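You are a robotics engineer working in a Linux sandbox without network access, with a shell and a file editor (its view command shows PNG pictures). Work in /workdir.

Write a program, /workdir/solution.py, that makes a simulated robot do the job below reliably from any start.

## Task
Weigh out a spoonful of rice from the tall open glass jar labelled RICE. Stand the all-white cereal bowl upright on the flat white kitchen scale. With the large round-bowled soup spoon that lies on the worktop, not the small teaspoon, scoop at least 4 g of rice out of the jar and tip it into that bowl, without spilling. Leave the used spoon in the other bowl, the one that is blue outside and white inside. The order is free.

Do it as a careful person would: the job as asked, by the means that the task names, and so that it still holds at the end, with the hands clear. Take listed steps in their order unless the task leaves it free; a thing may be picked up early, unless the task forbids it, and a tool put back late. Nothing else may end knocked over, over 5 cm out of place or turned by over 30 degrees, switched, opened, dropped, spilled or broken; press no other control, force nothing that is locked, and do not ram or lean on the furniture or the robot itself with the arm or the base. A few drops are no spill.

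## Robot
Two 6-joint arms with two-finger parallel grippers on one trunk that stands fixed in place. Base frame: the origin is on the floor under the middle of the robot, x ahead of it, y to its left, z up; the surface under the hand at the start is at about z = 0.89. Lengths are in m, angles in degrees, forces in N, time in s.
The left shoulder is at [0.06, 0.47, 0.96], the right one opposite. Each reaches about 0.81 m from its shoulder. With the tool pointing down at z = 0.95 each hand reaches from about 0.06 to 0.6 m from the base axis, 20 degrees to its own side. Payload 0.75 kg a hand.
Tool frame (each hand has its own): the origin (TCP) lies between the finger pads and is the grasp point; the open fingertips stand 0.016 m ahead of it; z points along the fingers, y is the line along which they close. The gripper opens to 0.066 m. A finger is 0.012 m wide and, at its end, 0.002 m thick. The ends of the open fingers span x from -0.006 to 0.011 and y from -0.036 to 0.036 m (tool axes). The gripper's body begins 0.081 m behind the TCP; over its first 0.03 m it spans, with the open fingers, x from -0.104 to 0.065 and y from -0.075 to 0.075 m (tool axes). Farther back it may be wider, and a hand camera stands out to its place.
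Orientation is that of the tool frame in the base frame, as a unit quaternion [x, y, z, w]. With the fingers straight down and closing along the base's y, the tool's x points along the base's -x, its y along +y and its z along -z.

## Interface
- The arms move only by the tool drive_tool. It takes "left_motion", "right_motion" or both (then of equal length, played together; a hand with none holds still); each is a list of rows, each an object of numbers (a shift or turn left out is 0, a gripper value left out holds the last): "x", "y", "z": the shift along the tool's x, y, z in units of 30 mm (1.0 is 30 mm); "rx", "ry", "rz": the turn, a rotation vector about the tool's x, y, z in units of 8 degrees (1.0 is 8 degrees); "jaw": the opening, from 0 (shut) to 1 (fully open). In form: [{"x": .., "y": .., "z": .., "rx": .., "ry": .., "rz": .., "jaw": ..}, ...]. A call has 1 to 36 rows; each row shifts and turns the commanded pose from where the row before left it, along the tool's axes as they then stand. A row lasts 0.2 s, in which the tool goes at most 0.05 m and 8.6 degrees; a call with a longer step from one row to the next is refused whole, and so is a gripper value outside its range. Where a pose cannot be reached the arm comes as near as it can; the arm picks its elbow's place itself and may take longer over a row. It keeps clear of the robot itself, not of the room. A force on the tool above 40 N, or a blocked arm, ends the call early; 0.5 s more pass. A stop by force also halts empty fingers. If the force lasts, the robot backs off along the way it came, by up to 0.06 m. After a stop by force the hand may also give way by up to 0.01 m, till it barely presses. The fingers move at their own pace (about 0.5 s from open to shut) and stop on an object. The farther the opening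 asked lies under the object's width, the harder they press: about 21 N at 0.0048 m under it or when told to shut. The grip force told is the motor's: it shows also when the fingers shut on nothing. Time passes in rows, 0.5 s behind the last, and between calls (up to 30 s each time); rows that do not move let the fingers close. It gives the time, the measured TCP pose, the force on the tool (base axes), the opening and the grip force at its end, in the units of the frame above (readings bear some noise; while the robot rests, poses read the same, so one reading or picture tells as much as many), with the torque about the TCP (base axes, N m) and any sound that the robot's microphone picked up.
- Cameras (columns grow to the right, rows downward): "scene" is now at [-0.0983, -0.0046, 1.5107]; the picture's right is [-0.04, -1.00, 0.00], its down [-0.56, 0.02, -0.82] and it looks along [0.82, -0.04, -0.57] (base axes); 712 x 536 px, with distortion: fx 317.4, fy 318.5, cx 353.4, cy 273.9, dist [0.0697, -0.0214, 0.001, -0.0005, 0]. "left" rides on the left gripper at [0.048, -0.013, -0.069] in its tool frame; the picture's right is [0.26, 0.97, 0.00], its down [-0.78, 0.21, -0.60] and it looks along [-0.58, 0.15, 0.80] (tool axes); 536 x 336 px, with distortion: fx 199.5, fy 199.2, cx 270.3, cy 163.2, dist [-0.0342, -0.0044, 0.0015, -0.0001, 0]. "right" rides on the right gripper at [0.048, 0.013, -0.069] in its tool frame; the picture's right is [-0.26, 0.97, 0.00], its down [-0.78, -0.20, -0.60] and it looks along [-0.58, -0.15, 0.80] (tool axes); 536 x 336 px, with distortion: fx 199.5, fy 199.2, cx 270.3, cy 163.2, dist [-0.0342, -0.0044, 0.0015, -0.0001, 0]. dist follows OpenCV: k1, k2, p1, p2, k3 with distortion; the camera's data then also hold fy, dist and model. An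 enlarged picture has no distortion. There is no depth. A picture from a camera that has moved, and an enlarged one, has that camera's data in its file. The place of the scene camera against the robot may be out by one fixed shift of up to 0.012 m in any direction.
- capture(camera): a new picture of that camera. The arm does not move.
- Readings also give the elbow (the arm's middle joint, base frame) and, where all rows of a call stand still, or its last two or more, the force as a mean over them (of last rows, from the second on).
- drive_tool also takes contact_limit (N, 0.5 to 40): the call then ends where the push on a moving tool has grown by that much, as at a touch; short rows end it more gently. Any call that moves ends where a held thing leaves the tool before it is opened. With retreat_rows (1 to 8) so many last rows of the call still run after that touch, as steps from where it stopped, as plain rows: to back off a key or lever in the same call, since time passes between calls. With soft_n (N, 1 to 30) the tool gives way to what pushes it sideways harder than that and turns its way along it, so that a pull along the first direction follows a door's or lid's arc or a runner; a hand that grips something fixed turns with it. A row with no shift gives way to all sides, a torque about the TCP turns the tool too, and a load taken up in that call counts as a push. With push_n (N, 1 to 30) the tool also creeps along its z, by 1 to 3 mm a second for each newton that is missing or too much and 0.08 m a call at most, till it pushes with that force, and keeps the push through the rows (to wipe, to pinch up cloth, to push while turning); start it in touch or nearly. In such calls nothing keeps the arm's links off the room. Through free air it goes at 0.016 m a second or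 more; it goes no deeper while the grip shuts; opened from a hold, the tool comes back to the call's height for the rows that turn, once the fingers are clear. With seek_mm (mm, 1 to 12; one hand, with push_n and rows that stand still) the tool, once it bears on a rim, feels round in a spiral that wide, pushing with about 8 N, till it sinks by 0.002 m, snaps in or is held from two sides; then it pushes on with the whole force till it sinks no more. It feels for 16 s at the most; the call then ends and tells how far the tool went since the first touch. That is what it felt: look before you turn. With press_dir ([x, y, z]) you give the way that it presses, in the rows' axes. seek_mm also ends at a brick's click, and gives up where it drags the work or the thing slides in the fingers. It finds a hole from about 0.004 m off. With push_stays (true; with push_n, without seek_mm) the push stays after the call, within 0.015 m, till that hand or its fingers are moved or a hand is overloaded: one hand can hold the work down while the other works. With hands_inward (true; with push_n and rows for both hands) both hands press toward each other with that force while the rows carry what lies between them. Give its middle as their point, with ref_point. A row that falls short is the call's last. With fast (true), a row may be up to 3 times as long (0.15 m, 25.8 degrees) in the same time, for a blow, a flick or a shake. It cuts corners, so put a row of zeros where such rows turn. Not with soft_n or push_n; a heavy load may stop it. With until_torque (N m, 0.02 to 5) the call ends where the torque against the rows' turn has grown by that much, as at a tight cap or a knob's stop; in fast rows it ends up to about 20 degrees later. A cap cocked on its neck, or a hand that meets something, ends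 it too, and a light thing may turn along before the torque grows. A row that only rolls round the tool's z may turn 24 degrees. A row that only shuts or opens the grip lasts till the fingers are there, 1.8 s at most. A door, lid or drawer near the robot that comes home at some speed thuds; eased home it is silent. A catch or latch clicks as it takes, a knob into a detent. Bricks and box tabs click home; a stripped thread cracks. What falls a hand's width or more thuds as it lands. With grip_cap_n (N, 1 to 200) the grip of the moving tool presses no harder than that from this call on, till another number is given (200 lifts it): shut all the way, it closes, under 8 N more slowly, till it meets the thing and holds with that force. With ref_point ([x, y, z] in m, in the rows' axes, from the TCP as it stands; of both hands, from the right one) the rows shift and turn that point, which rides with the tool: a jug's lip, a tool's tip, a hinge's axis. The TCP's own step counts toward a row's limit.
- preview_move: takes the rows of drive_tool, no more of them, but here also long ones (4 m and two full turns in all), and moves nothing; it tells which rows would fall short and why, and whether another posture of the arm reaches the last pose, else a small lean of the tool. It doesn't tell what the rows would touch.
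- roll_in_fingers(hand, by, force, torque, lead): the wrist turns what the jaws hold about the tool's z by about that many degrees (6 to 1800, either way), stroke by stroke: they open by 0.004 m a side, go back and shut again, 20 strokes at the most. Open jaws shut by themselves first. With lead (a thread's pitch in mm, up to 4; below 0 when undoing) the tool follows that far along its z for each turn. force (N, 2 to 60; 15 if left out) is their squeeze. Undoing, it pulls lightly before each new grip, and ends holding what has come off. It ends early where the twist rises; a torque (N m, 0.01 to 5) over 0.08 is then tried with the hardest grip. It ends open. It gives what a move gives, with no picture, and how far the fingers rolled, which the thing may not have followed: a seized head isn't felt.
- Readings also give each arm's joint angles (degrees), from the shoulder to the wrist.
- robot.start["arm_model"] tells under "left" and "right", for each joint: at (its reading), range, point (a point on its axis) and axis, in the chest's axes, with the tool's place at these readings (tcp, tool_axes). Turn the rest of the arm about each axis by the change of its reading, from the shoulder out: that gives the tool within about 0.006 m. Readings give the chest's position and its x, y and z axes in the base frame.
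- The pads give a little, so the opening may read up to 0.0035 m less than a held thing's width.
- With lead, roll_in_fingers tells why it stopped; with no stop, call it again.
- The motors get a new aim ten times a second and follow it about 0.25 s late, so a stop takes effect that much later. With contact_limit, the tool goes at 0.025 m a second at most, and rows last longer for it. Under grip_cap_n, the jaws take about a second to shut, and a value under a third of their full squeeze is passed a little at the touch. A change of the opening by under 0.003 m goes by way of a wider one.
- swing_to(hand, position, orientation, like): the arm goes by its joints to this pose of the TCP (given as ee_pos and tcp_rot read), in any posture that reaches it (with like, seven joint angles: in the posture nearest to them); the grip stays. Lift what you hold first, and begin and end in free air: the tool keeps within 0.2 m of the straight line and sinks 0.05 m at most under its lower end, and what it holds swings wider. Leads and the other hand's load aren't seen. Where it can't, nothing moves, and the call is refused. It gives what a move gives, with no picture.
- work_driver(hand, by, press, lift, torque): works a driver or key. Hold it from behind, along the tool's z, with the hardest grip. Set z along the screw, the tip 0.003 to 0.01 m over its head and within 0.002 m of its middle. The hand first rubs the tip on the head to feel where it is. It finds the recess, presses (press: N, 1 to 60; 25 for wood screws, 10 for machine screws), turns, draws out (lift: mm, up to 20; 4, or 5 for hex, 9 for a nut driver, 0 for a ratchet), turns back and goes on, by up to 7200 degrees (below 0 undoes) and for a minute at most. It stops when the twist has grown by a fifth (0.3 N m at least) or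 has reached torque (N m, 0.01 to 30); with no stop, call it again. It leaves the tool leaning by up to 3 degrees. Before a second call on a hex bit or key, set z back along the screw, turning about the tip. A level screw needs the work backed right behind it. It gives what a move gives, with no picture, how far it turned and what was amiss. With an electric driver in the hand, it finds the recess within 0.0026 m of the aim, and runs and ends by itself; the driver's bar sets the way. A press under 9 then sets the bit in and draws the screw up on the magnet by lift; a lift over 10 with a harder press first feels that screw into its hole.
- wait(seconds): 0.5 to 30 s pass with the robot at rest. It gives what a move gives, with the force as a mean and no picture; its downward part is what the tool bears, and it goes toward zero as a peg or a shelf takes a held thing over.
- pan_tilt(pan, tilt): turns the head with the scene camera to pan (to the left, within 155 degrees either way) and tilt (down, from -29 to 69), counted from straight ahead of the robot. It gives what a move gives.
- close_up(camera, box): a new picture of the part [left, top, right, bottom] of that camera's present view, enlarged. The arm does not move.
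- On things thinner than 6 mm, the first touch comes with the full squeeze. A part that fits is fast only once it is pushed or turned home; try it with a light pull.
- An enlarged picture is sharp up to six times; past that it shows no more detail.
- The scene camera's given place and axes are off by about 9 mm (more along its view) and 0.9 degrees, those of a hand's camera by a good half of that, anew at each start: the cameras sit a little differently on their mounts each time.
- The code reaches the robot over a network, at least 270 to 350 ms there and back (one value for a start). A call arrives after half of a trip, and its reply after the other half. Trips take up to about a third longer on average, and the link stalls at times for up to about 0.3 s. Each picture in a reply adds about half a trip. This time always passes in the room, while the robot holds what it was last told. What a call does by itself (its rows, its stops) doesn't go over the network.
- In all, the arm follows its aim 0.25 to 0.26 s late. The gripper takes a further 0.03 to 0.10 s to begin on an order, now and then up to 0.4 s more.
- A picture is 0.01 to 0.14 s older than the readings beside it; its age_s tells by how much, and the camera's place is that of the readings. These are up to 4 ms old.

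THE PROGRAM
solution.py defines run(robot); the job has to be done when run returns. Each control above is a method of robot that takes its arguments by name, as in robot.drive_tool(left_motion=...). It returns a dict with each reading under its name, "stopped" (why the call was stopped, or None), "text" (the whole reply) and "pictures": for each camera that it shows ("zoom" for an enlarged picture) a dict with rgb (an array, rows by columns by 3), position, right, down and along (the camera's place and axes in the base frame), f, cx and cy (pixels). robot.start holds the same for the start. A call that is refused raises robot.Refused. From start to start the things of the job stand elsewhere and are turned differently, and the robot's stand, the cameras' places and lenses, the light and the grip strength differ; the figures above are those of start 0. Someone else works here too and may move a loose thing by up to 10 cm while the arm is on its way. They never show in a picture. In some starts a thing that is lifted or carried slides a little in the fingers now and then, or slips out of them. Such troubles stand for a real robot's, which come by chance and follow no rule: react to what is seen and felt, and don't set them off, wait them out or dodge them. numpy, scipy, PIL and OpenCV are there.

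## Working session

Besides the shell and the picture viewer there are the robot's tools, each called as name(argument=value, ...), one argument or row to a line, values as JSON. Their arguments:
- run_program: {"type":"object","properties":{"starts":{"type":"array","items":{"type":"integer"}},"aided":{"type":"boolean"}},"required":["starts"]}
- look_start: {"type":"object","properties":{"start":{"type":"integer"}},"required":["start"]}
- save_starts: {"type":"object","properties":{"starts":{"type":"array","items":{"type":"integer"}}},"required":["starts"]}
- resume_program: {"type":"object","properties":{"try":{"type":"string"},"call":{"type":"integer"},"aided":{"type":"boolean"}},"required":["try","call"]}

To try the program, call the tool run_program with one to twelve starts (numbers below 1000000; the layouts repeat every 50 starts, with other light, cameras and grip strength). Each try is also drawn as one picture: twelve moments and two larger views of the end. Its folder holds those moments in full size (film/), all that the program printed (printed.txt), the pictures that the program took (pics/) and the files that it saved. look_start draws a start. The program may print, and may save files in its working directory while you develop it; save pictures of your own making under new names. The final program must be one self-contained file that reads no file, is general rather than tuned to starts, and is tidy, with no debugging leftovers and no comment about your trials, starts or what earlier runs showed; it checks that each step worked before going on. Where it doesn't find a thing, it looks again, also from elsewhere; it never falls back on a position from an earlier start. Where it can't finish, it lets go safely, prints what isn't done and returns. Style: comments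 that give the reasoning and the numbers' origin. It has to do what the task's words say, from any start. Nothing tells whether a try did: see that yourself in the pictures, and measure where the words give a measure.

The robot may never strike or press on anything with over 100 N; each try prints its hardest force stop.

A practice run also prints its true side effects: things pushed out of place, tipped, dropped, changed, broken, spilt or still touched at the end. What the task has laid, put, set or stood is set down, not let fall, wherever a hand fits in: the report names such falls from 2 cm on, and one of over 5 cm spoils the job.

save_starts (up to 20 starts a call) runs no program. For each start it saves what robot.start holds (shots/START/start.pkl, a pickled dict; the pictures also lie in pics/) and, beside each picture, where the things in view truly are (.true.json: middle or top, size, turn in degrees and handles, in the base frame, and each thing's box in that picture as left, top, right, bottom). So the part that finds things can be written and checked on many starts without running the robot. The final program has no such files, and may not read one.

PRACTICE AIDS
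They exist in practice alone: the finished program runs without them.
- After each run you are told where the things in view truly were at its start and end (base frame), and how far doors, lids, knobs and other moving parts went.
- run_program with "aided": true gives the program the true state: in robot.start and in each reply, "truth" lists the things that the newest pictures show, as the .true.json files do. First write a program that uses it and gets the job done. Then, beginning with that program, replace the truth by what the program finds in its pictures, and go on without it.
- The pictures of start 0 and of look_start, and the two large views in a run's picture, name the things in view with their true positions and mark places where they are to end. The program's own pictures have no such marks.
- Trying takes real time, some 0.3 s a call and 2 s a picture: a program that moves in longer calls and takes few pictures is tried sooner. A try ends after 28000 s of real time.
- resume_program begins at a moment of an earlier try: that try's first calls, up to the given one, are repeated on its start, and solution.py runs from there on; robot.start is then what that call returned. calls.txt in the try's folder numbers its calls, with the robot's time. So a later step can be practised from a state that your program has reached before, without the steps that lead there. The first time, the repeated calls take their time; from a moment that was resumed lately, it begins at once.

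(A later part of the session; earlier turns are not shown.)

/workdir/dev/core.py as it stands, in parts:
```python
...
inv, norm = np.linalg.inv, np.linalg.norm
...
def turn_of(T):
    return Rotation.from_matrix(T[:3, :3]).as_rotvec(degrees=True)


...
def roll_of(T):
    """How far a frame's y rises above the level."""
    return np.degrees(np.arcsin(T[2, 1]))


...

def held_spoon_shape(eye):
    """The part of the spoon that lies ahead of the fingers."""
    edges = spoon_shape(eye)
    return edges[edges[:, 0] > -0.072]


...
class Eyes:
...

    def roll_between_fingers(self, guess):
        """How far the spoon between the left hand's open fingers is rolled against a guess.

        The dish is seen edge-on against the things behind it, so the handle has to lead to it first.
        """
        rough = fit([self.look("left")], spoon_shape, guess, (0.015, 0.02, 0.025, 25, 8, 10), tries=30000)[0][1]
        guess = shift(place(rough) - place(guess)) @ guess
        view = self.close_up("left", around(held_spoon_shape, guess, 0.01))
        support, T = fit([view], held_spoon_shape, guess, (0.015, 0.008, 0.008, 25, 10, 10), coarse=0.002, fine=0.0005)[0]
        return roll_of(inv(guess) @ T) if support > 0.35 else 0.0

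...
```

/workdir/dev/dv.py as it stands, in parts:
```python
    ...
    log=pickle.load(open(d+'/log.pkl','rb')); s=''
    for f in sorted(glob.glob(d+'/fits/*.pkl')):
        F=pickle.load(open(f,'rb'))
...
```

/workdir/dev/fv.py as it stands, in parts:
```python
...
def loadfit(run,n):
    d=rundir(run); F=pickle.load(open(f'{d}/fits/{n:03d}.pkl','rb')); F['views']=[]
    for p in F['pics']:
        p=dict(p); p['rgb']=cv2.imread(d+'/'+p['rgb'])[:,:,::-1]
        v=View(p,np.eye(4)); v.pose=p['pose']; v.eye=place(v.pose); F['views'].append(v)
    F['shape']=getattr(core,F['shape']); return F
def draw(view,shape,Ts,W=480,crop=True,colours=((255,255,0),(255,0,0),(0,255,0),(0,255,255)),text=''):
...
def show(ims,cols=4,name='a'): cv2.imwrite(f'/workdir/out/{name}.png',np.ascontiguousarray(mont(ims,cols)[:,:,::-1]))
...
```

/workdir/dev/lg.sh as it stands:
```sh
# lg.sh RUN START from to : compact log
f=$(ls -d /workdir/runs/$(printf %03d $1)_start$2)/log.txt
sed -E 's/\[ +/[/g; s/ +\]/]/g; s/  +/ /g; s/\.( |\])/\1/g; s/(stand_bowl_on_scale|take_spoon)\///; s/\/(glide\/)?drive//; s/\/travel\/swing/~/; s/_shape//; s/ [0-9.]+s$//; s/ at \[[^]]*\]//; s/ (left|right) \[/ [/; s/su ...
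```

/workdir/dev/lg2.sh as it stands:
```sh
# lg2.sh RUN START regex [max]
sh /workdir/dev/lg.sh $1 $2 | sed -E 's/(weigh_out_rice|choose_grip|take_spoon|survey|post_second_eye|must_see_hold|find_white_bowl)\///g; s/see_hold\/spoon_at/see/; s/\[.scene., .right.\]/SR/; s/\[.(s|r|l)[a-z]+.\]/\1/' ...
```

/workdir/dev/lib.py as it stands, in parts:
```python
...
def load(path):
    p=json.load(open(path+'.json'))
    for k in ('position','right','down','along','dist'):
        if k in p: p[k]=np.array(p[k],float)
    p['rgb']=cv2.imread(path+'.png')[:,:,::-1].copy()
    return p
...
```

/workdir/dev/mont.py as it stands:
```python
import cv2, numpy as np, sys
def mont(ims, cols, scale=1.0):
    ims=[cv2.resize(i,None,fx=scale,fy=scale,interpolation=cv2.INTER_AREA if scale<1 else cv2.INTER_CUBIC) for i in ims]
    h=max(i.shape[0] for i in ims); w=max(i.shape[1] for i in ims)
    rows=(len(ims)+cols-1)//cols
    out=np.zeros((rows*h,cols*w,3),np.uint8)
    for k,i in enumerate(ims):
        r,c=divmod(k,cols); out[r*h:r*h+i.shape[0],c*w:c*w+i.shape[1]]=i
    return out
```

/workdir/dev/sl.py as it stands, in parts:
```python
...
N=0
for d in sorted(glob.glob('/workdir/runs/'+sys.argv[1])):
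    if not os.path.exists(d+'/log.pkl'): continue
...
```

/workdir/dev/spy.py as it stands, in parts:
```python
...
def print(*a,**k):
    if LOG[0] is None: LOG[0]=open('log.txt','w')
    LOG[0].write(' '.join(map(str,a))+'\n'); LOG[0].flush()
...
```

View /workdir/out/a.png

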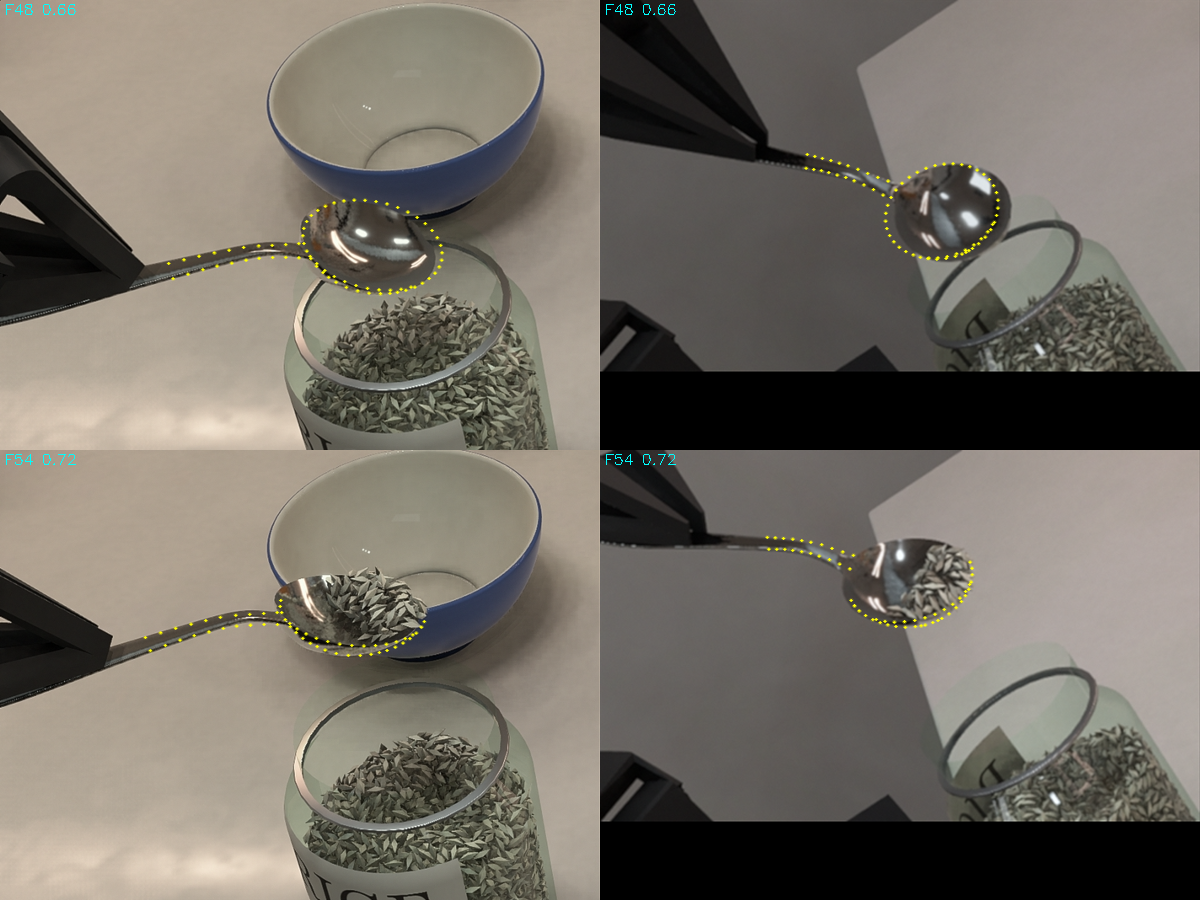

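```bash
cd /workdir/dev; sh lg2.sh 47 422 '^F.*(roll_betw|pinch|sight)' 10; cat > sk.py <<'E'
import sys,glob,pickle
from core import *
rows=[]; R=[]
for d in sorted(glob.glob('/workdir/runs/'+sys.argv[1])):
    fresh=False
    for f in sorted(glob.glob(d+'/fits/*.pkl')):
        F=pickle.load(open(f,'rb'))
        if 'roll_between_fingers' in F['who'] and F['shape']=='held_spoon_shape':
            fresh=True; s,T=F['res'][0]
            if F['true'] is not None: R.append('%s:%s %.2f %.0f/%.0f'%(d[14:].replace('_start','_'),f[-7:-4],s,roll_of(inv(F['guess'])@T),abs(roll_of(F['true']))))
        if fresh and 'scoop' in F['who'] and F['shape']=='held_spoon_shape':
            fresh=False; s,T=F['res'][0]; t=turn_of(inv(F['guess'])@T)
            rows.append((round(t[1]),round(t[0]),round((T[2,3]-F['guess'][2,3])*1e3),round(s,2),d[14:].replace('_start','_')))
print(sorted(r[0] for r in rows)); print(*sorted(rows)[-9:],sep='\n')
print(len(R),[r for r in R if float(r.split()[1])<.35 or abs(abs(float(r.split()[2].split('/')[0]))-float(r.split('/')[1]))>6])
E
python3 sk.py '04[1-7]*'
```

```text
F22 sight_spoon/find/search spoon s 0.79 moved [-61 -17 0] err [-4.3 6.2 0] rot [0 0 -0.1]
F23 sight_spoon/find/search spoon s 0.92 moved [-2.3 -1.7 2.6] err [-6.6 4.5 2.6] rot [-2 -0.1 -0.4]
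F24 sight_spoon/steer spoon l 0.72 moved [8.9 -7.9 -4.2] err [4.6 -2.3 -4.2] rot [0.3 -4.5 -0.4]
F25 pinch_spoon spoon l 0.19 moved [-21 -8 20] err [16 -72 20] rot [10 2.8 -8.5]
F41 sight_spoon/find/search spoon s 0.69 moved [-92 40 0] err [0.4 2.9 -0.7] rot [-17 0.7 -1.1]
F42 sight_spoon/find/search spoon s 0.96 moved [-9.8 -6.6 10] err [-9.4 -3.7 10] rot [-2.3 -0.1 -0.8]
F43 sight_spoon/steer spoon l 0.70 moved [2.5 -0.3 -0.2] err [2 2.1 -0.9] rot [-1.2 -1.9 0.5]
F44 pinch_spoon spoon l 0.51 moved [-14 -2.1 -3.5] err [-12 -0 -4.2] rot [-4.8 1.2 -1.5]
F45 square_grip/roll_between_fingers spoon l 0.55 moved [-0.6 -7.3 3.6] err [-14 -9.2 0.9] rot [-14 -2.5 -5.5]
F46 square_grip/roll_between_fingers held_spoon l 0.57 moved [0.2 -7.9 -0.4] err [-13 -17 0.5] rot [-12 -1.6 -12]
[-5, -4, -4, -4, -4, -4, -4, -4, -3, -3, -3, -3, -3, -3, -3, -2, -2, -2, -2, -2, -2, -1, -1, -1, -1, -1, -1, 0, 0, 0, 0, 1, 1, 1, 1, 1, 1, 2, 2, 2, 2, 3, 3, 4, 6, 8, 9, 14]
(2, 5, 0, 0.81, '047_417')
(2, 11, -7, 0.82, '042_315')
(3, 1, -17, 0.83, '046_403')
(3, 3, -15, 0.77, '047_421')
(4, 3, -19, 0.85, '041_203')
(6, -3, -11, 0.83, '046_404')
(8, -14, -20, 0.83, '046_412')
(9, -2, -21, 0.79, '041_221')
(14, 9, -34, 0.66, '047_422')
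55 ['041_245:031 0.63 11/4', '046_400:054 0.61 -0/13', '046_400:077 0.55 3/17', '046_401:054 0.68 -3/13', '046_409:027 0.57 3/17', '046_409:050 0.62 5/17', '046_409:071 0.66 5/17', '046_412:033 0.60 -3/13', '047_421:050 0.62 -6/17', '047_421:071 0.66 -2/13', '047_422:046 0.57 6/17', '047_429:037 0.59 8/0']
```

```bash
cd /workdir/dev; cat > rv.py <<'E'
import sys,glob,pickle
from fv import *
L=[]
for d in sorted(glob.glob('/workdir/runs/04[1-9]*')+glob.glob('/workdir/runs/05*')):
    for f in sorted(glob.glob(d+'/fits/*.pkl')):
        F=pickle.load(open(f,'rb'))
        if 'roll_between_fingers' in F['who'] and F['shape']=='held_spoon_shape' and F['true'] is not None: L.append((d[14:],int(f[-7:-4]),abs(roll_of(F['true'])),roll_of(inv(F['guess'])@F['res'][0][1])))
if __name__=='__main__':
    print(sorted((round(a),round(b)) for _,_,a,b in L))
    ims=[]
    for r,n in [('046_start400',54),('046_start400',77),('046_start409',27),('047_start421',50),('047_start422',46),('047_start429',37)]:
        F=loadfit(r,n); ims.append(draw(F['views'][0],F['shape'],[F['res'][0][1]],480,text='%s %.0f/%.0f'%(r,roll_of(inv(F['guess'])@F['res'][0][1]),abs(roll_of(F['true'])))))
    show(ims,3)
E
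python3 rv.py
```

```text
[(0, -5), (0, -5), (0, -5), (0, -5), (0, -4), (0, -4), (0, -4), (0, -3), (0, -3), (0, -2), (0, -2), (0, -2), (0, -1), (0, 0), (0, 0), (0, 0), (0, 1), (0, 1), (0, 2), (0, 5), (0, 8), (4, -7), (4, -5), (4, -1), (4, 0), (4, 0), (4, 1), (4, 1), (4, 1), (4, 2), (4, 2), (4, 3), (4, 3), (4, 4), (4, 11), (13, -18), (13, -16), (13, -12), (13, -12), (13, -3), (13, -3), (13, -2), (13, 0), (17, -6), (17, 3), (17, 3), (17, 5), (17, 5), (17, 6), (17, 13), (17, 14), (17, 14), (17, 14), (17, 15), (17, 17)]
```

View /workdir/out/a.png

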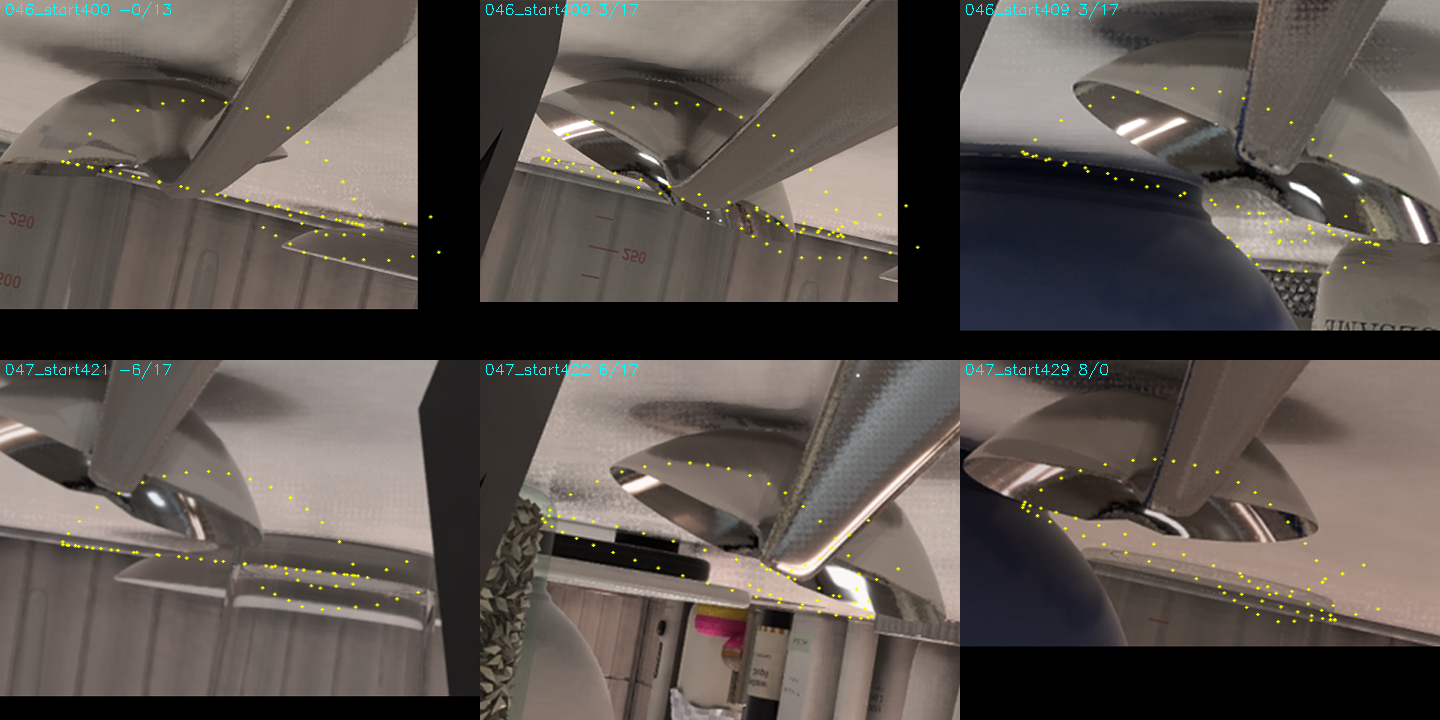

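```bash
cd /workdir/dev; wc -l src/*.py core.py; cat src/f_job.py
```

```text
   109 src/a_geom.py
   111 src/b_things.py
   219 src/c_vision.py
   227 src/d_arm.py
   196 src/e_eyes.py
   587 src/f_job.py
  1460 core.py
  2909 total
# ------------------------------------------------------------------ the job

LEAST_GRAMS = 5  # two readings rounded to the gram that lie 5 apart are at least 4 g apart
MOST_SPOONFULS, MOST_SETBACKS = 8, 14
BLIND_GRAMS = 2  # what a spoonful is counted as if the display can't be read: a third of a full one
STEEPEST, SHALLOWEST = 53, 42  # pitches at which the jar's neck lets the dish half under the rice, or just its tip
CARRY_Z = JAR_TOP + 0.055  # the spoon may truly be 0.02 m lower than it is read
CARRY_PITCH = 8  # rice stays on the spoon far beyond this, and the wrist keeps off its straight posture

# The pinch on the white bowl's rim, leaning with its wall, in the frame of the rim facing away from the arm.
RIM_GRIP = shift(-0.060, 0, -0.012) @ rot("y", -18) @ rot("z", 90) @ DOWN
FINGERTIPS = np.array([0.008, 0, 0.016])  # their corner that meets the worktop first
# Where the fingertips take the handle. Farther back, the laden spoon sinks about a weak grip
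# (at -0.103 even the empty one needs 14 of its 21 N); farther forward, they meet the jar's mouth.
GRIP_X = -0.085
RESTING = shift(0.016, 0, -0.034) @ rot("y", 29)  # how the spoon comes to lie in a bowl, its handle on the rim
BOWL_POINTS = np.r_[ring(BOWL_RADIUS)[::6], ring(0.03, -BOWL_HEIGHT)[::12]]


def held_at(gap):
    """Where the fingertips are along the spoon, told by the width of its tapered handle."""
    return np.interp(gap, (0.0055, 0.0073, 0.0082, 0.0093, 0.0105), (-0.062, -0.080, -0.094, -0.107, -0.120))


def fingertip_height(x, pitch):
    """How far fingertips at x lie above the dish's middle; they reach as far under the handle as the dish does."""
    return apply(rot("y", pitch), (x, 0, -DISH[2]))[2]


def spoon_grip(lean, turned=0, x=GRIP_X, tilt=0):
    """The tool in the spoon's frame: fingertips on the worktop, leaning toward the dish and tilted sideways."""
    return (shift(x, 0, 0.0003 * abs(tilt) - DISH[2]) @ rot("x", tilt) @ rot("y", -lean) @ rot("z", turned)
            @ DOWN @ shift(-FINGERTIPS))


# Grips from above, the surest first; the others make room beside the jar.
UPRIGHT_GRIPS = [spoon_grip(lean, turned, x, tilt) for x, tilt in ((GRIP_X, 0), (-0.103, 0), (GRIP_X, 12), (GRIP_X, -12))
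                 for turned in (0, 180) for lean in (0, 20, -20)]


def lookout(spoon, grip):
    """A pose over a grip from which the hand's camera sees the dish; a hand turned round has to stand back."""
    return spoon @ shift(0.07 if grip[1, 1] < 0 else 0, 0, 0.065) @ grip


def lying_like(seen):
    """The spoon as a hand's camera saw it, but with the height and tilt that the worktop gives it."""
    return shift(apply(seen, (GRIP_X, 0, 0))[:2], TABLE + DISH[2]) @ rot("z", bearing(seen[:2, 0])) @ shift(-GRIP_X, 0, 0)


def scoop_path(steepest, x=GRIP_X):
    """The dish's way down into the jar and through the rice, as (forward, down from the mouth, pitch).

    The dish takes up only what its tip passes under, so it goes in at the near side
    and sweeps across, as deep as it can with the handle and the fingertips at x 4 mm off
    the mouth. The tip keeps as far off the wall, which widens under the neck.
    """
    def deepest(forward, pitch):
        handle = apply(rot("y", pitch), np.insert(HANDLE[:, :2], 1, 0, axis=1) - (0, 0, 0.0012 + 0.004))
        return min(np.interp(MOUTH_RADIUS + forward, -handle[:, 0], handle[:, 2]), fingertip_height(x, pitch) - 0.004)

    down = [(-0.006, 0, steepest - 10), (-0.009, 0.014, steepest)]
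    more = np.interp(steepest, (47, STEEPEST), (0.004, 0))  # only a shallow dive needs all the room there is
    sweep = [(s, deepest(s, p), p) for s, p in ((-0.009, steepest), (0.003, steepest), (0.017 + more, steepest),
                                                (0.018 + more / 2, (steepest + 38) / 2), (0.017, 38), (0.011, 33))]
    return down, sweep + [(0.005, 0.013, 27), (0, -0.003, 20), (0, -0.03, CARRY_PITCH + 4)]


class Job:
    def __init__(self, robot):
        self.left, self.right, self.eyes = Arm(robot, "left"), Arm(robot, "right"), Eyes(robot)
        self.seen = self.eyes.seen
        self.hold = None  # the spoon in the left tool's frame, as last seen
        self.empty = None  # the scale's reading with the empty bowl
        self.misses = {}  # how far from its place in the scene picture a hand has seen a thing
        self.pinch = None  # where the left tool took the spoon
        self.laid = None  # the spoon as it was laid, from the blue bowl's middle
        self.grams, self.spoonfuls, self.laden = 0, 0, False

    # Looking round

    def park(self, arm):
        """Beside the worktop's middle and high up, out of the scene camera's view."""
        if arm.load is None:
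            arm.travel(shift(0.27, 0.6 * arm.outward, 1.2) @ rot("y", -20) @ DOWN, self.eyes.posts())
        else:
            self.carry(arm.facing(shift(0.42, 0.55, 1.15)) @ rot("y", CARRY_PITCH))

    def carry(self, goal):
        """Take the spoon above the jar's height and straight to a goal, which keeps it level and over the worktop.

        An empty spoon is swung instead where the goal is lower, or the wrist would have to turn over.
        """
        arm, now = self.left, self.left.pose @ self.hold
        way = [shift(0, 0, max(CARRY_Z - now[2, 3], 0)) @ now, goal]
        tools = [T @ inv(self.hold) for T in between([now] + way, 0.02, 10)]
        if self.laden:
            arm.glide(way, self.hold)
        elif goal[2, 3] > CARRY_Z - 0.001 and arm.joints[4] > 0 and arm.follows(tools, arm.joints[3]):
            arm.glide(way, self.hold, speed=0.1, turn=30)
        else:
            arm.travel(tools[-1], self.eyes.posts())

    def find(self, name):
        """Find a thing with the scene camera, turned if need be, else with a free hand's; tell with which."""
        for head in (None, (20, 38), (-20, 38), (0, 42)):
            if head:
                self.eyes.turn_head(*head)
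            self.eyes.look("scene")
            if self.eyes.search(name, "scene"):
                return "scene"
            if name == "spoon":  # it can lie behind the jar, and turning the head doesn't change that
                break
        for arm in (self.left,) if name == "spoon" else (self.left, self.right):
            if arm.load is not None:
                continue
            for x, y in ((0.36, 0.48), (0.30, 0.30)):
                arm.travel(arm.camera_pose((x, y * arm.outward, 1.2), (0.46, 0.28 * arm.outward, TABLE)), self.eyes.posts())
                self.eyes.look(arm.side)
                found = self.eyes.search(name, arm.side)
                if found:
                    break
            self.park(arm)
            if found:
                return arm.side
        raise Setback(f"the {name} isn't to be seen")

    def survey(self):
        self.park(self.right)
        self.park(self.left)
        self.eyes.turn_head(0, 42)
        for name in ("scale", "jar", "blue bowl"):
            self.find(name)
        self.find_white_bowl()

    def find_white_bowl(self):
        """Tell whether it stands on the middle of the scale."""
        self.find("white bowl")
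        bowl, eye = self.seen["white bowl"], self.eyes.wide["scene"].eye
        raised = shift((eye - place(bowl)) * SCALE_HEIGHT / (eye[2] - bowl[2, 3])) @ bowl
        if (np.abs(apply(inv(self.seen["scale"]), place(raised))[:2]) < 0.085).all():
            self.seen["white bowl"] = raised

    def bowl_is_on_scale(self):
        return apart(self.seen["white bowl"], self.seen["scale"]) < 0.03

    def steer(self, arm, name, thing, within):
        """A thing as the hand's own camera sees it; that is true to the fingers whatever the arm's error.

        The search is wide enough to find a thing that was moved, rather than a poor likeness in its old place.
        """
        kind = KINDS[name]
        spread = (0.12, 0.12, 0.025, 7 + kind.roll, 7, min(kind.turn, 15))
        support, T = fit([self.eyes.look(arm.side)], kind.shape, thing, spread, coarse=0.005, tries=150000)[0]
        if support < 0.42 or apart(T, thing) > within:
            raise Setback(f"the {name} is no longer where it was")
        return T

    def scene_error(self, name, T):
        """How far the scene camera is off against a hand that has seen a thing at T.

        A large miss may also mean that the thing was moved: it counts only once a new look gives the same.
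        """
        miss = (place(T) - place(self.seen[name])) * (1, 1, 0)
        if min(norm(miss), norm(miss - self.misses.pop(name, 0))) > 0.022:
            self.misses[name] = miss
            raise Setback(f"the {name} isn't where it was seen")
        return miss

    # The white bowl

    def stand_bowl_on_scale(self):
        arm, eyes = self.right, self.eyes
        bowl = arm.facing(self.seen["white bowl"])
        arm.set_jaw(1.0)
        arm.travel(bowl @ RIM_GRIP @ shift(0, 0, -0.09), eyes.posts())
        bowl = self.steer(arm, "white bowl", bowl, 0.1)
        eyes.correct(self.scene_error("white bowl", bowl))
        arm.reach(bowl @ RIM_GRIP @ shift(0, 0, -0.04), jaw=0.7)
        bowl = self.steer(arm, "white bowl", bowl, 0.02)
        eyes.correct(self.scene_error("white bowl", bowl))
        arm.reach(bowl @ RIM_GRIP)
        arm.grip(apply(inv(RIM_GRIP), BOWL_POINTS))
        bowl = arm.facing(self.seen.pop("white bowl"))
        hold = inv(arm.pose) @ bowl

        def over_pan(height):
            middle = arm.facing(shift(0, 0, BOWL_HEIGHT + height) @ self.seen["scale"])
            for short in np.linspace(0, 0.025, 6):
                if arm.solve(middle @ shift(-short, 0, 0) @ inv(hold), spare=0.3) is not None:
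                    break
            return middle @ shift(-short, 0, 0)

        arm.reach(shift(0, 0, 0.05) @ bowl, hold, within=0.01, speed=0.04)
        arm.reach(over_pan(0.032), hold, within=0.01, speed=0.1)
        eyes.look("scene")
        eyes.search("scale", "scene")
        arm.reach(over_pan(0.032), hold, within=0.01)
        arm.reach(over_pan(0.012), hold, speed=0.04)
        arm.press_down(2, 0.05)
        arm.release(0.5)
        arm.glide([arm.pose @ shift(0, 0, -0.07)])
        self.seen["white bowl"] = shift(0, 0, BOWL_HEIGHT) @ self.seen["scale"]
        self.park(arm)
        self.find_white_bowl()
        if not self.bowl_is_on_scale():
            raise Setback("the white bowl doesn't stand on the middle of the scale")

    def post_second_eye(self):
        """Hold the right hand's camera to the right of the scale, looking across the scene camera's view.

        It is rolled so that its own finger doesn't hide the far part of the worktop.
        """
        pan = place(self.seen["scale"])
        self.right.set_jaw(1.0)
        post = self.right.camera_pose(pan + (0.01, -0.3, 0.36), pan + (0.01, -0.02, 0.03), roll=30)
        self.right.travel(post, self.eyes.posts())
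        self.eyes.calibrate()

    # Taking the spoon

    def steepest_scoop(self, hold, spare=0.3):
        """The steepest dive into the jar that the left arm reaches, with the spoon held so."""
        for steepest in range(STEEPEST, 37, -1):
            if self.left.follows([self.in_jar(*p) @ inv(hold) for p in sum(scoop_path(steepest), [])], spare=spare):
                break
        return steepest

    def can_grip(self, spoon, grip, posts):
        poses = between([lookout(spoon, grip), shift(0, 0, 0.03) @ spoon @ grip, spoon @ grip], 0.02, 10)
        return self.left.follows(poses) and self.left.clearance(poses, posts) > 0.015

    def take_spoon(self):
        """Take the spoon so that it can scoop; it is laid otherwise first if it has to be."""
        # The hand leans toward the dish so that it stands upright at the dive. Past
        # 52 degrees its camera would meet the worktop; a far jar needs all of that.
        grips = [spoon_grip(lean) for lean in (46, 52, 40, 34)]
        grips = [grip for grip in grips if self.steepest_scoop(inv(grip), spare=1) > 50] or [spoon_grip(52)]
        for _ in range(3):
            self.sight_spoon()
            posts = np.r_[self.eyes.posts(), self.eyes.clutter()]
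            grip = next((grip for grip in grips if self.can_grip(self.seen["spoon"], grip, posts)), None)
            if grip is not None:
                self.pinch_spoon(grip, posts)
                self.shift_grip()
                self.square_grip(posts)
                return self.left.glide([shift(0, 0, 0.06) @ self.pinch], speed=0.04)
            self.turn_spoon(grips[0], posts)
            self.park(self.left)
        raise Setback("the spoon doesn't come to lie where it can be taken")

    def sight_spoon(self):
        """Find the spoon and look at it from just above; from then on, all places are true to the left hand."""
        camera = self.find("spoon")
        arm, spoon, posts = self.left, self.seen["spoon"], np.r_[self.eyes.posts(), self.eyes.clutter()]
        arm.set_jaw(1.0)
        for above in (lookout(spoon, grip) for grip in UPRIGHT_GRIPS):
            if arm.solve(above) is not None and arm.clearance([above], posts) > 0.02:
                arm.travel(above, posts)
                spoon = lying_like(self.steer(arm, "spoon", spoon, 0.06))
                if camera == "scene":
                    self.eyes.correct(self.scene_error("spoon", spoon))
                self.seen["spoon"] = spoon
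                return

    def pinch_spoon(self, grip, posts):
        arm, spoon = self.left, self.seen["spoon"]
        arm.travel(lookout(spoon, grip), posts)
        # The arm's error differs in this posture. A leaning hand's camera sees the spoon from
        # so low down that it doesn't tell how far ahead it lies.
        support, seen = fit([self.eyes.look("left")], spoon_shape, spoon, (0.003, 0.03, 0.025, 20, 7, 10), tries=40000)[0]
        if support < 0.33:
            raise Setback("the spoon is no longer where it was")
        self.pinch, self.hold, self.laden = lying_like(seen) @ grip, inv(grip), False
        arm.glide([shift(0, 0, 0.03) @ self.pinch], jaw=0.6)
        arm.reach(shift(0, 0, 0.012) @ self.pinch, speed=0.03)
        self.close_on_handle()

    def close_on_handle(self):
        arm = self.left
        arm.press_down(4, 0.04)
        arm.drive([shift(0, 0, 0.007) @ arm.aim])  # takes the push off, so that the fingertips can slide
        arm.grip(apply(self.hold, SPOON_POINTS), least_gap=0.003)  # rolled onto its edge, the handle gives 2 mm

    def shift_grip(self):
        """Grip anew, twice at most, while the fingers feel that they are over 9 mm off GRIP_X."""
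        arm = self.left
        for _ in range(2):
            miss = GRIP_X - held_at(arm.gap)
            if abs(miss) > 0.009:
                self.pinch = self.pinch @ self.hold @ shift(miss, 0, 0) @ inv(self.hold)
                arm.release(0.4)
                arm.lift(0.012)
                arm.reach(shift(0, 0, 0.012) @ self.pinch, speed=0.03)
                self.close_on_handle()

    def square_grip(self, posts):
        """Grip anew with the hand tilted as the spoon has come to lie.

        The finger that meets the handle first rolls the spoon on its dish, by up to 17 degrees,
        and a handle pinched over 14 degrees askew in time rolls onto its edge. Now that the handle
        lies midway between the fingers, the spoon keeps its roll; only open fingers let it be seen.
        """
        arm, tips = self.left, shift(GRIP_X, 0, -DISH[2])
        arm.release(0.6)
        level = arm.pose @ self.hold
        roll = np.clip(self.eyes.roll_between_fingers(level), -15, 15)
        arm.set_jaw(0.25)
        for tilt in (roll, roll / 2) if abs(roll) > 6 else ():
            tools = between([arm.pose, level @ tips @ rot("x", tilt) @ inv(self.hold @ tips)], 0.01, 3)
            if arm.follows(tools, arm.joints[3], spare=0.3) and arm.clearance(tools, posts) > 0.01:
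                arm.glide(tools[1:], turn=12)
                break
        self.close_on_handle()

    def put_spoon_down(self):
        """Lower the spoon the last bit onto the worktop, and let go."""
        self.left.least_gap = ANY_GAP  # a handle that rolls now falls flat again by itself
        self.left.press_down(2, 0.08)
        self.left.release(0.6)
        self.left.lift(0.05)

    def put_spoon_back(self):
        self.left.travel(shift(0, 0, 0.07) @ self.pinch, self.eyes.posts())
        self.left.glide([shift(0, 0, 0.025) @ self.pinch], speed=0.04)
        self.put_spoon_down()

    def turn_spoon(self, final_grip, posts):
        """Lay the spoon, held from above, where the leaning hand can take it."""
        arm, spoon = self.left, self.seen["spoon"]
        grips = [grip for grip in UPRIGHT_GRIPS if self.can_grip(spoon, grip, posts)]
        pivot = shift(-0.075, 0, 0)
        start, ways = spoon @ pivot, []
        for move, askew in product(lattice(*[np.linspace(-0.12, 0.12, 9)] * 2, (0,)), (-60, -40, -25, 25)):
            end = arm.facing(shift(place(start) + move)) @ rot("z", askew)
            turn = wrap(bearing(end[:2, 0]) - bearing(start[:2, 0]))
            ways += [(norm(move) + 0.0004 * abs(t), move, t) for t in (turn, turn - 360 * np.sign(turn))]
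        for _, move, turn in sorted(ways, key=lambda way: way[0]):
            way = [shift(k * move) @ start @ rot("z", k * turn) @ inv(pivot) for k in np.linspace(0, 1, 13)]
            swept, laid = np.vstack([apply(T, SPOON_POINTS) for T in way]), apply(way[-1], SPOON_POINTS)
            room = min(0.025, distance_to(apply(spoon, SPOON_POINTS), posts).min() - 0.002)
            if (laid[:, 0].min() < self.eyes.front_edge() + 0.03 or distance_to(swept, posts).min() < room
                    or distance_to(laid, posts).min() < 0.04
                    or not all(self.can_grip(shift(d) @ way[-1], final_grip, posts)
                               for d in lattice((-0.015, 0.015), (-0.015, 0.015), (0,)))):
                continue
            for grip in grips:
                tools = [shift(0, 0, 0.025) @ T @ grip for T in way]
                if arm.follows(tools) and arm.clearance(tools, posts) > 0.015:
                    self.pinch_spoon(grip, posts)
                    arm.least_gap = ANY_GAP  # for this short way, a handle on its edge will do
                    arm.lift(0.025)
                    error = shift(place(arm.pose) - place(tools[0]))
                    arm.glide([error @ T for T in tools], turn=35)
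                    return self.put_spoon_down()
        raise Setback("there is no room to take the spoon")

    # Using the spoon

    def in_jar(self, forward, down, pitch):
        """The spoon's pose at the jar.

        Beyond 0.51 m from the shoulder, an upright hand is at the end of the arm's reach. There
        the spoon is turned and, while it is steep, rolled, which leans the wrist back.
        """
        jar = self.left.facing(self.seen["jar"])
        slant = np.interp(apart(jar, shift(self.left.shoulder)), (0.51, 0.59), (0, 35))
        return (jar @ rot("z", -slant) @ shift(forward, 0, MOUTH_OVER_RING - down)
                @ rot("y", pitch) @ rot("x", np.interp(pitch, (35, 47), (0, slant))))

    def over_jar(self):
        return self.in_jar(0, JAR_TOP - CARRY_Z, CARRY_PITCH)

    def see_hold(self, name, doubt):
        """Look where the spoon truly is, within doubt (m) of where it should be; tell whether it was seen."""
        tool = self.left.pose
        T = self.eyes.spoon_at(name, held_spoon_shape, [tool @ self.hold], doubt)
        if T is not None:
            self.hold = inv(tool) @ T
        return T is not None

    def see_laden_dish(self, name):
        """The same with rice on the spoon, which may have sunk it about the fingers.

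        Only the dish's place is taken over: levelled again, such a spoon would sink on till it fell.
        """
        tool, fingers = self.left.pose, shift(GRIP_X, 0, 0)
        guesses = [tool @ self.hold @ fingers @ rot("y", sunk) @ inv(fingers) for sunk in (0, 22)]
        T = self.eyes.spoon_at(name, laden_spoon_shape, guesses, 0.03)
        if T is not None:
            self.hold = shift(place(inv(tool) @ T) - place(self.hold)) @ self.hold
        return T is not None

    def must_see_hold(self, name):
        """Look twice; a spoon that has shifted too far in the fingers is put down, to be taken anew."""
        for nudge in (0, 0.02):
            if nudge:
                self.left.glide([shift(0, 0, nudge) @ self.left.pose])
            if self.see_hold(name, 0.035):
                return
        self.put_spoon_back()
        raise Setback("the spoon wasn't seen where the hand should hold it")

    def scoop(self):
        arm = self.left
        if held_at(arm.gap) > -0.07:  # then the dish would hardly reach the rice
            self.put_spoon_back()
            raise Setback("the spoon is held too short")
        self.carry(self.over_jar())
        self.must_see_hold("jar")
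        if abs(roll_of(inv(self.hold))) > 14:  # it might roll over with the rice on it
            self.put_spoon_back()
            raise Setback("the spoon lies askew in the fingers")
        level_hold = self.hold
        arm.reach(self.in_jar(-0.003, -0.032, 35), self.hold)
        if not self.see_hold("jar", 0.02):
            self.must_see_hold("jar")
        steepest = self.steepest_scoop(self.hold)
        if steepest < SHALLOWEST:  # a new grip undoes what the spoon has turned in the fingers
            self.put_spoon_back()
            raise Setback("the jar is too far off to scoop")
        arm.reach(self.in_jar(-0.003, -0.028, 35), self.hold, speed=0.03)
        arm.glide([self.in_jar(*p) for p in scoop_path(steepest)[0]], self.hold, speed=0.03, turn=15)
        self.see_hold("jar", 0.01)
        # The arm's error changes with its posture: go from that of the steep spoon back to that of the level one.
        steepest, tools = self.steepest_scoop(self.hold), []
        for p in scoop_path(steepest, held_at(arm.gap))[1]:
            share = (steepest - p[2]) / (steepest - CARRY_PITCH)
            tools.append(self.in_jar(*p) @ inv(blend(self.hold, level_hold, share)))
        self.hold, self.laden = level_hold, True
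        arm.glide(tools, speed=0.025, turn=12)
        # A dish that is still in the mouth would pull the jar over on the way to the bowl.
        arm.glide([shift(0, 0, 0.02) @ self.over_jar()], self.hold, speed=0.04)
        if not self.see_laden_dish("jar"):
            arm.glide([shift(0, 0, 0.04) @ arm.pose], speed=0.04)

    def best_path(self, path_of, options, posts):
        """Of the spoon's paths that the arm can follow, the first with ample room, else the roomiest.

        Only for want of room does the arm go near its limits.
        """
        best = (0.003, None)
        for (spare, ample), option in product(((1, 0.035), (0.4, 0.015)), options):
            if best[0] < ample:
                tools = [T @ inv(self.hold) for T in between(path_of(*option), 0.03, 15)]
                if self.left.follows(tools, spare=spare):
                    best = max(best, (self.left.clearance(tools, posts), option), key=lambda b: b[0])
        if best[1] is None:
            raise Setback("the left hand has no room at the bowl")
        return best[1]

    def pour(self):
        arm = self.left

        def path(steeper, short, side, askew):
            # The rice leaves between 50 and 75 degrees of roll, by the lower edge and a little
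            # forward. The rising pitch keeps the handle off the rim; more lifts the hand over the jar.
            bowl = arm.facing(self.seen["white bowl"]) @ rot("z", askew) @ shift(-short, 0.013 * side, 0)
            above = bowl @ shift(-0.02, 0, CARRY_Z - bowl[2, 3]) @ rot("y", CARRY_PITCH)
            tipping = (0.048, CARRY_PITCH, 0), (0.034, 10, 25), (0.025, 16, 50), (0.022, 21, 75), (0.022, 23, 100)
            return [above] + [bowl @ shift(0, 0, z) @ rot("y", pitch + steeper) @ rot("x", side * roll)
                              for z, pitch, roll in tipping]

        options = product((0, 5, 10), (0.01, 0.03), (1, -1), (10, 5, 0, 20, 30, -10, 40, -20, 50, -30))
        option = self.best_path(path, options, self.eyes.posts())
        self.carry(path(*option)[0])
        self.see_laden_dish("white bowl")  # if the rice hides its outline, the hold seen at the jar is good enough
        poses = path(*option)
        arm.glide(poses, self.hold, speed=0.04, turn=18)
        self.spoonfuls, self.laden = self.spoonfuls + 1, False
        arm.glide([poses[-1]] * 4 + poses[::-1], self.hold, turn=35)
        self.park(arm)

    def weigh(self):
        """The scale's reading, or None if no camera can make it out."""
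        for camera in ("scene", "scene", "right") if self.eyes.calibrated else ("scene",) * 3:
            grams = self.eyes.read_scale(camera)
            if grams is not None:
                return grams
        return None

    def weigh_out_rice(self):
        while self.grams < LEAST_GRAMS and self.spoonfuls < MOST_SPOONFULS:
            if not self.laden:
                self.scoop()
            self.pour()
            now = self.weigh()
            self.grams = BLIND_GRAMS * self.spoonfuls if None in (now, self.empty) else now - self.empty

    def lay_spoon_in_blue_bowl(self):
        arm = self.left

        def path(pitch, askew):
            # The dish stops 2 mm over and 7 mm short of where it will rest; the fingertips keep 4 mm over the rim.
            low = max(place(RESTING)[2] + 0.002, 0.004 - fingertip_height(held_at(arm.gap), pitch))
            bowl = arm.facing(self.seen["blue bowl"]) @ rot("z", askew)
            return [bowl @ shift(place(RESTING)[0] - 0.007, 0, z) @ rot("y", pitch) for z in (0.05, low)]

        option = self.best_path(path, product((36, 31, 26, 21, 16), sorted(range(-70, 80, 10), key=abs)),
                                self.eyes.posts(but=["blue bowl"]))
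        self.carry(path(*option)[0])
        self.must_see_hold("blue bowl")
        above, inside = path(*option)
        arm.glide([above], self.hold, speed=0.04)
        arm.least_gap = ANY_GAP  # a spoon that rolls at a touch of the bowl may stay there
        arm.glide([inside], self.hold, speed=0.04)
        arm.reach(inside, self.hold)
        arm.release(0.4)
        self.laid, self.laden = rot("z", bearing(inside[:2, 0])) @ RESTING, False
        arm.rise(0.07)

    def spoon_is_in_blue_bowl(self):
        if self.laid is not None and not self.eyes.sees_spoon_near(shift(place(self.seen["blue bowl"])) @ self.laid):
            self.laid = None
        return self.laid is not None

    # The whole

    def carry_on(self):
        """Look round, then do whatever is still to be done; tell whether there was nothing."""
        self.survey()
        bowl_stands, spoon_lies = self.bowl_is_on_scale(), self.spoon_is_in_blue_bowl()
        if not bowl_stands:
            self.stand_bowl_on_scale()
        if not self.spoonfuls:
            self.empty = self.weigh()
        if not spoon_lies:
            self.post_second_eye()
            if self.left.load is None:
                self.take_spoon()
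            self.weigh_out_rice()
            self.lay_spoon_in_blue_bowl()
        return bowl_stands and spoon_lies

    def back_off(self, arm):
        """After a setback, rise clear of everything. The bowl is set down, and so is a spoon that has rolled."""
        rolled, arm.least_gap = not arm.holds(), ANY_GAP
        if not arm.holds():
            arm.load = None
        elif arm is self.right:
            arm.load = None
            with suppress(Setback):
                arm.press_down(2, 0.25)
        with suppress(Setback):
            lowest = apply(arm.pose, HAND_POINTS if arm.load is None else arm.load)[:, 2].min()
            if lowest < CARRY_Z:
                if arm.load is None:
                    arm.set_jaw(0.6)
                arm.rise(min(CARRY_Z + 0.02 - lowest, 0.12))
        with suppress(Setback):
            if norm(place(arm.aim) - place(arm.pose)) > 0.03:
                arm.swing(arm.joints)  # brings a stray aim back to where the arm is
            if rolled and arm.load is not None:
                self.put_spoon_back()

    def give_up(self):
        """Get rid of the spoon gently, and take the hands away."""
        for way in (self.lay_spoon_in_blue_bowl, self.put_spoon_back):
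            with suppress(Setback):
                if self.left.load is not None:
                    way()
        for arm in (self.left, self.right):
            with suppress(Setback):
                self.park(arm)

    def report(self):
        if not ("white bowl" in self.seen and "scale" in self.seen and self.bowl_is_on_scale()):
            print("Not done: the white bowl doesn't stand on the scale.")
        if self.grams < LEAST_GRAMS:
            print(f"Not done: only {self.grams} g of rice are in the white bowl.")
        if self.laid is None:
            print("Not done: the spoon doesn't lie in the blue bowl.")


def run(robot):
    job = Job(robot)
    for _ in range(MOST_SETBACKS):
        try:
            if job.carry_on():
                break
        except (Setback, robot.Refused) as setback:
            print(f"Looking again: {setback}.")
            job.back_off(job.left)
            job.back_off(job.right)
    else:
        job.give_up()
    job.report()
```

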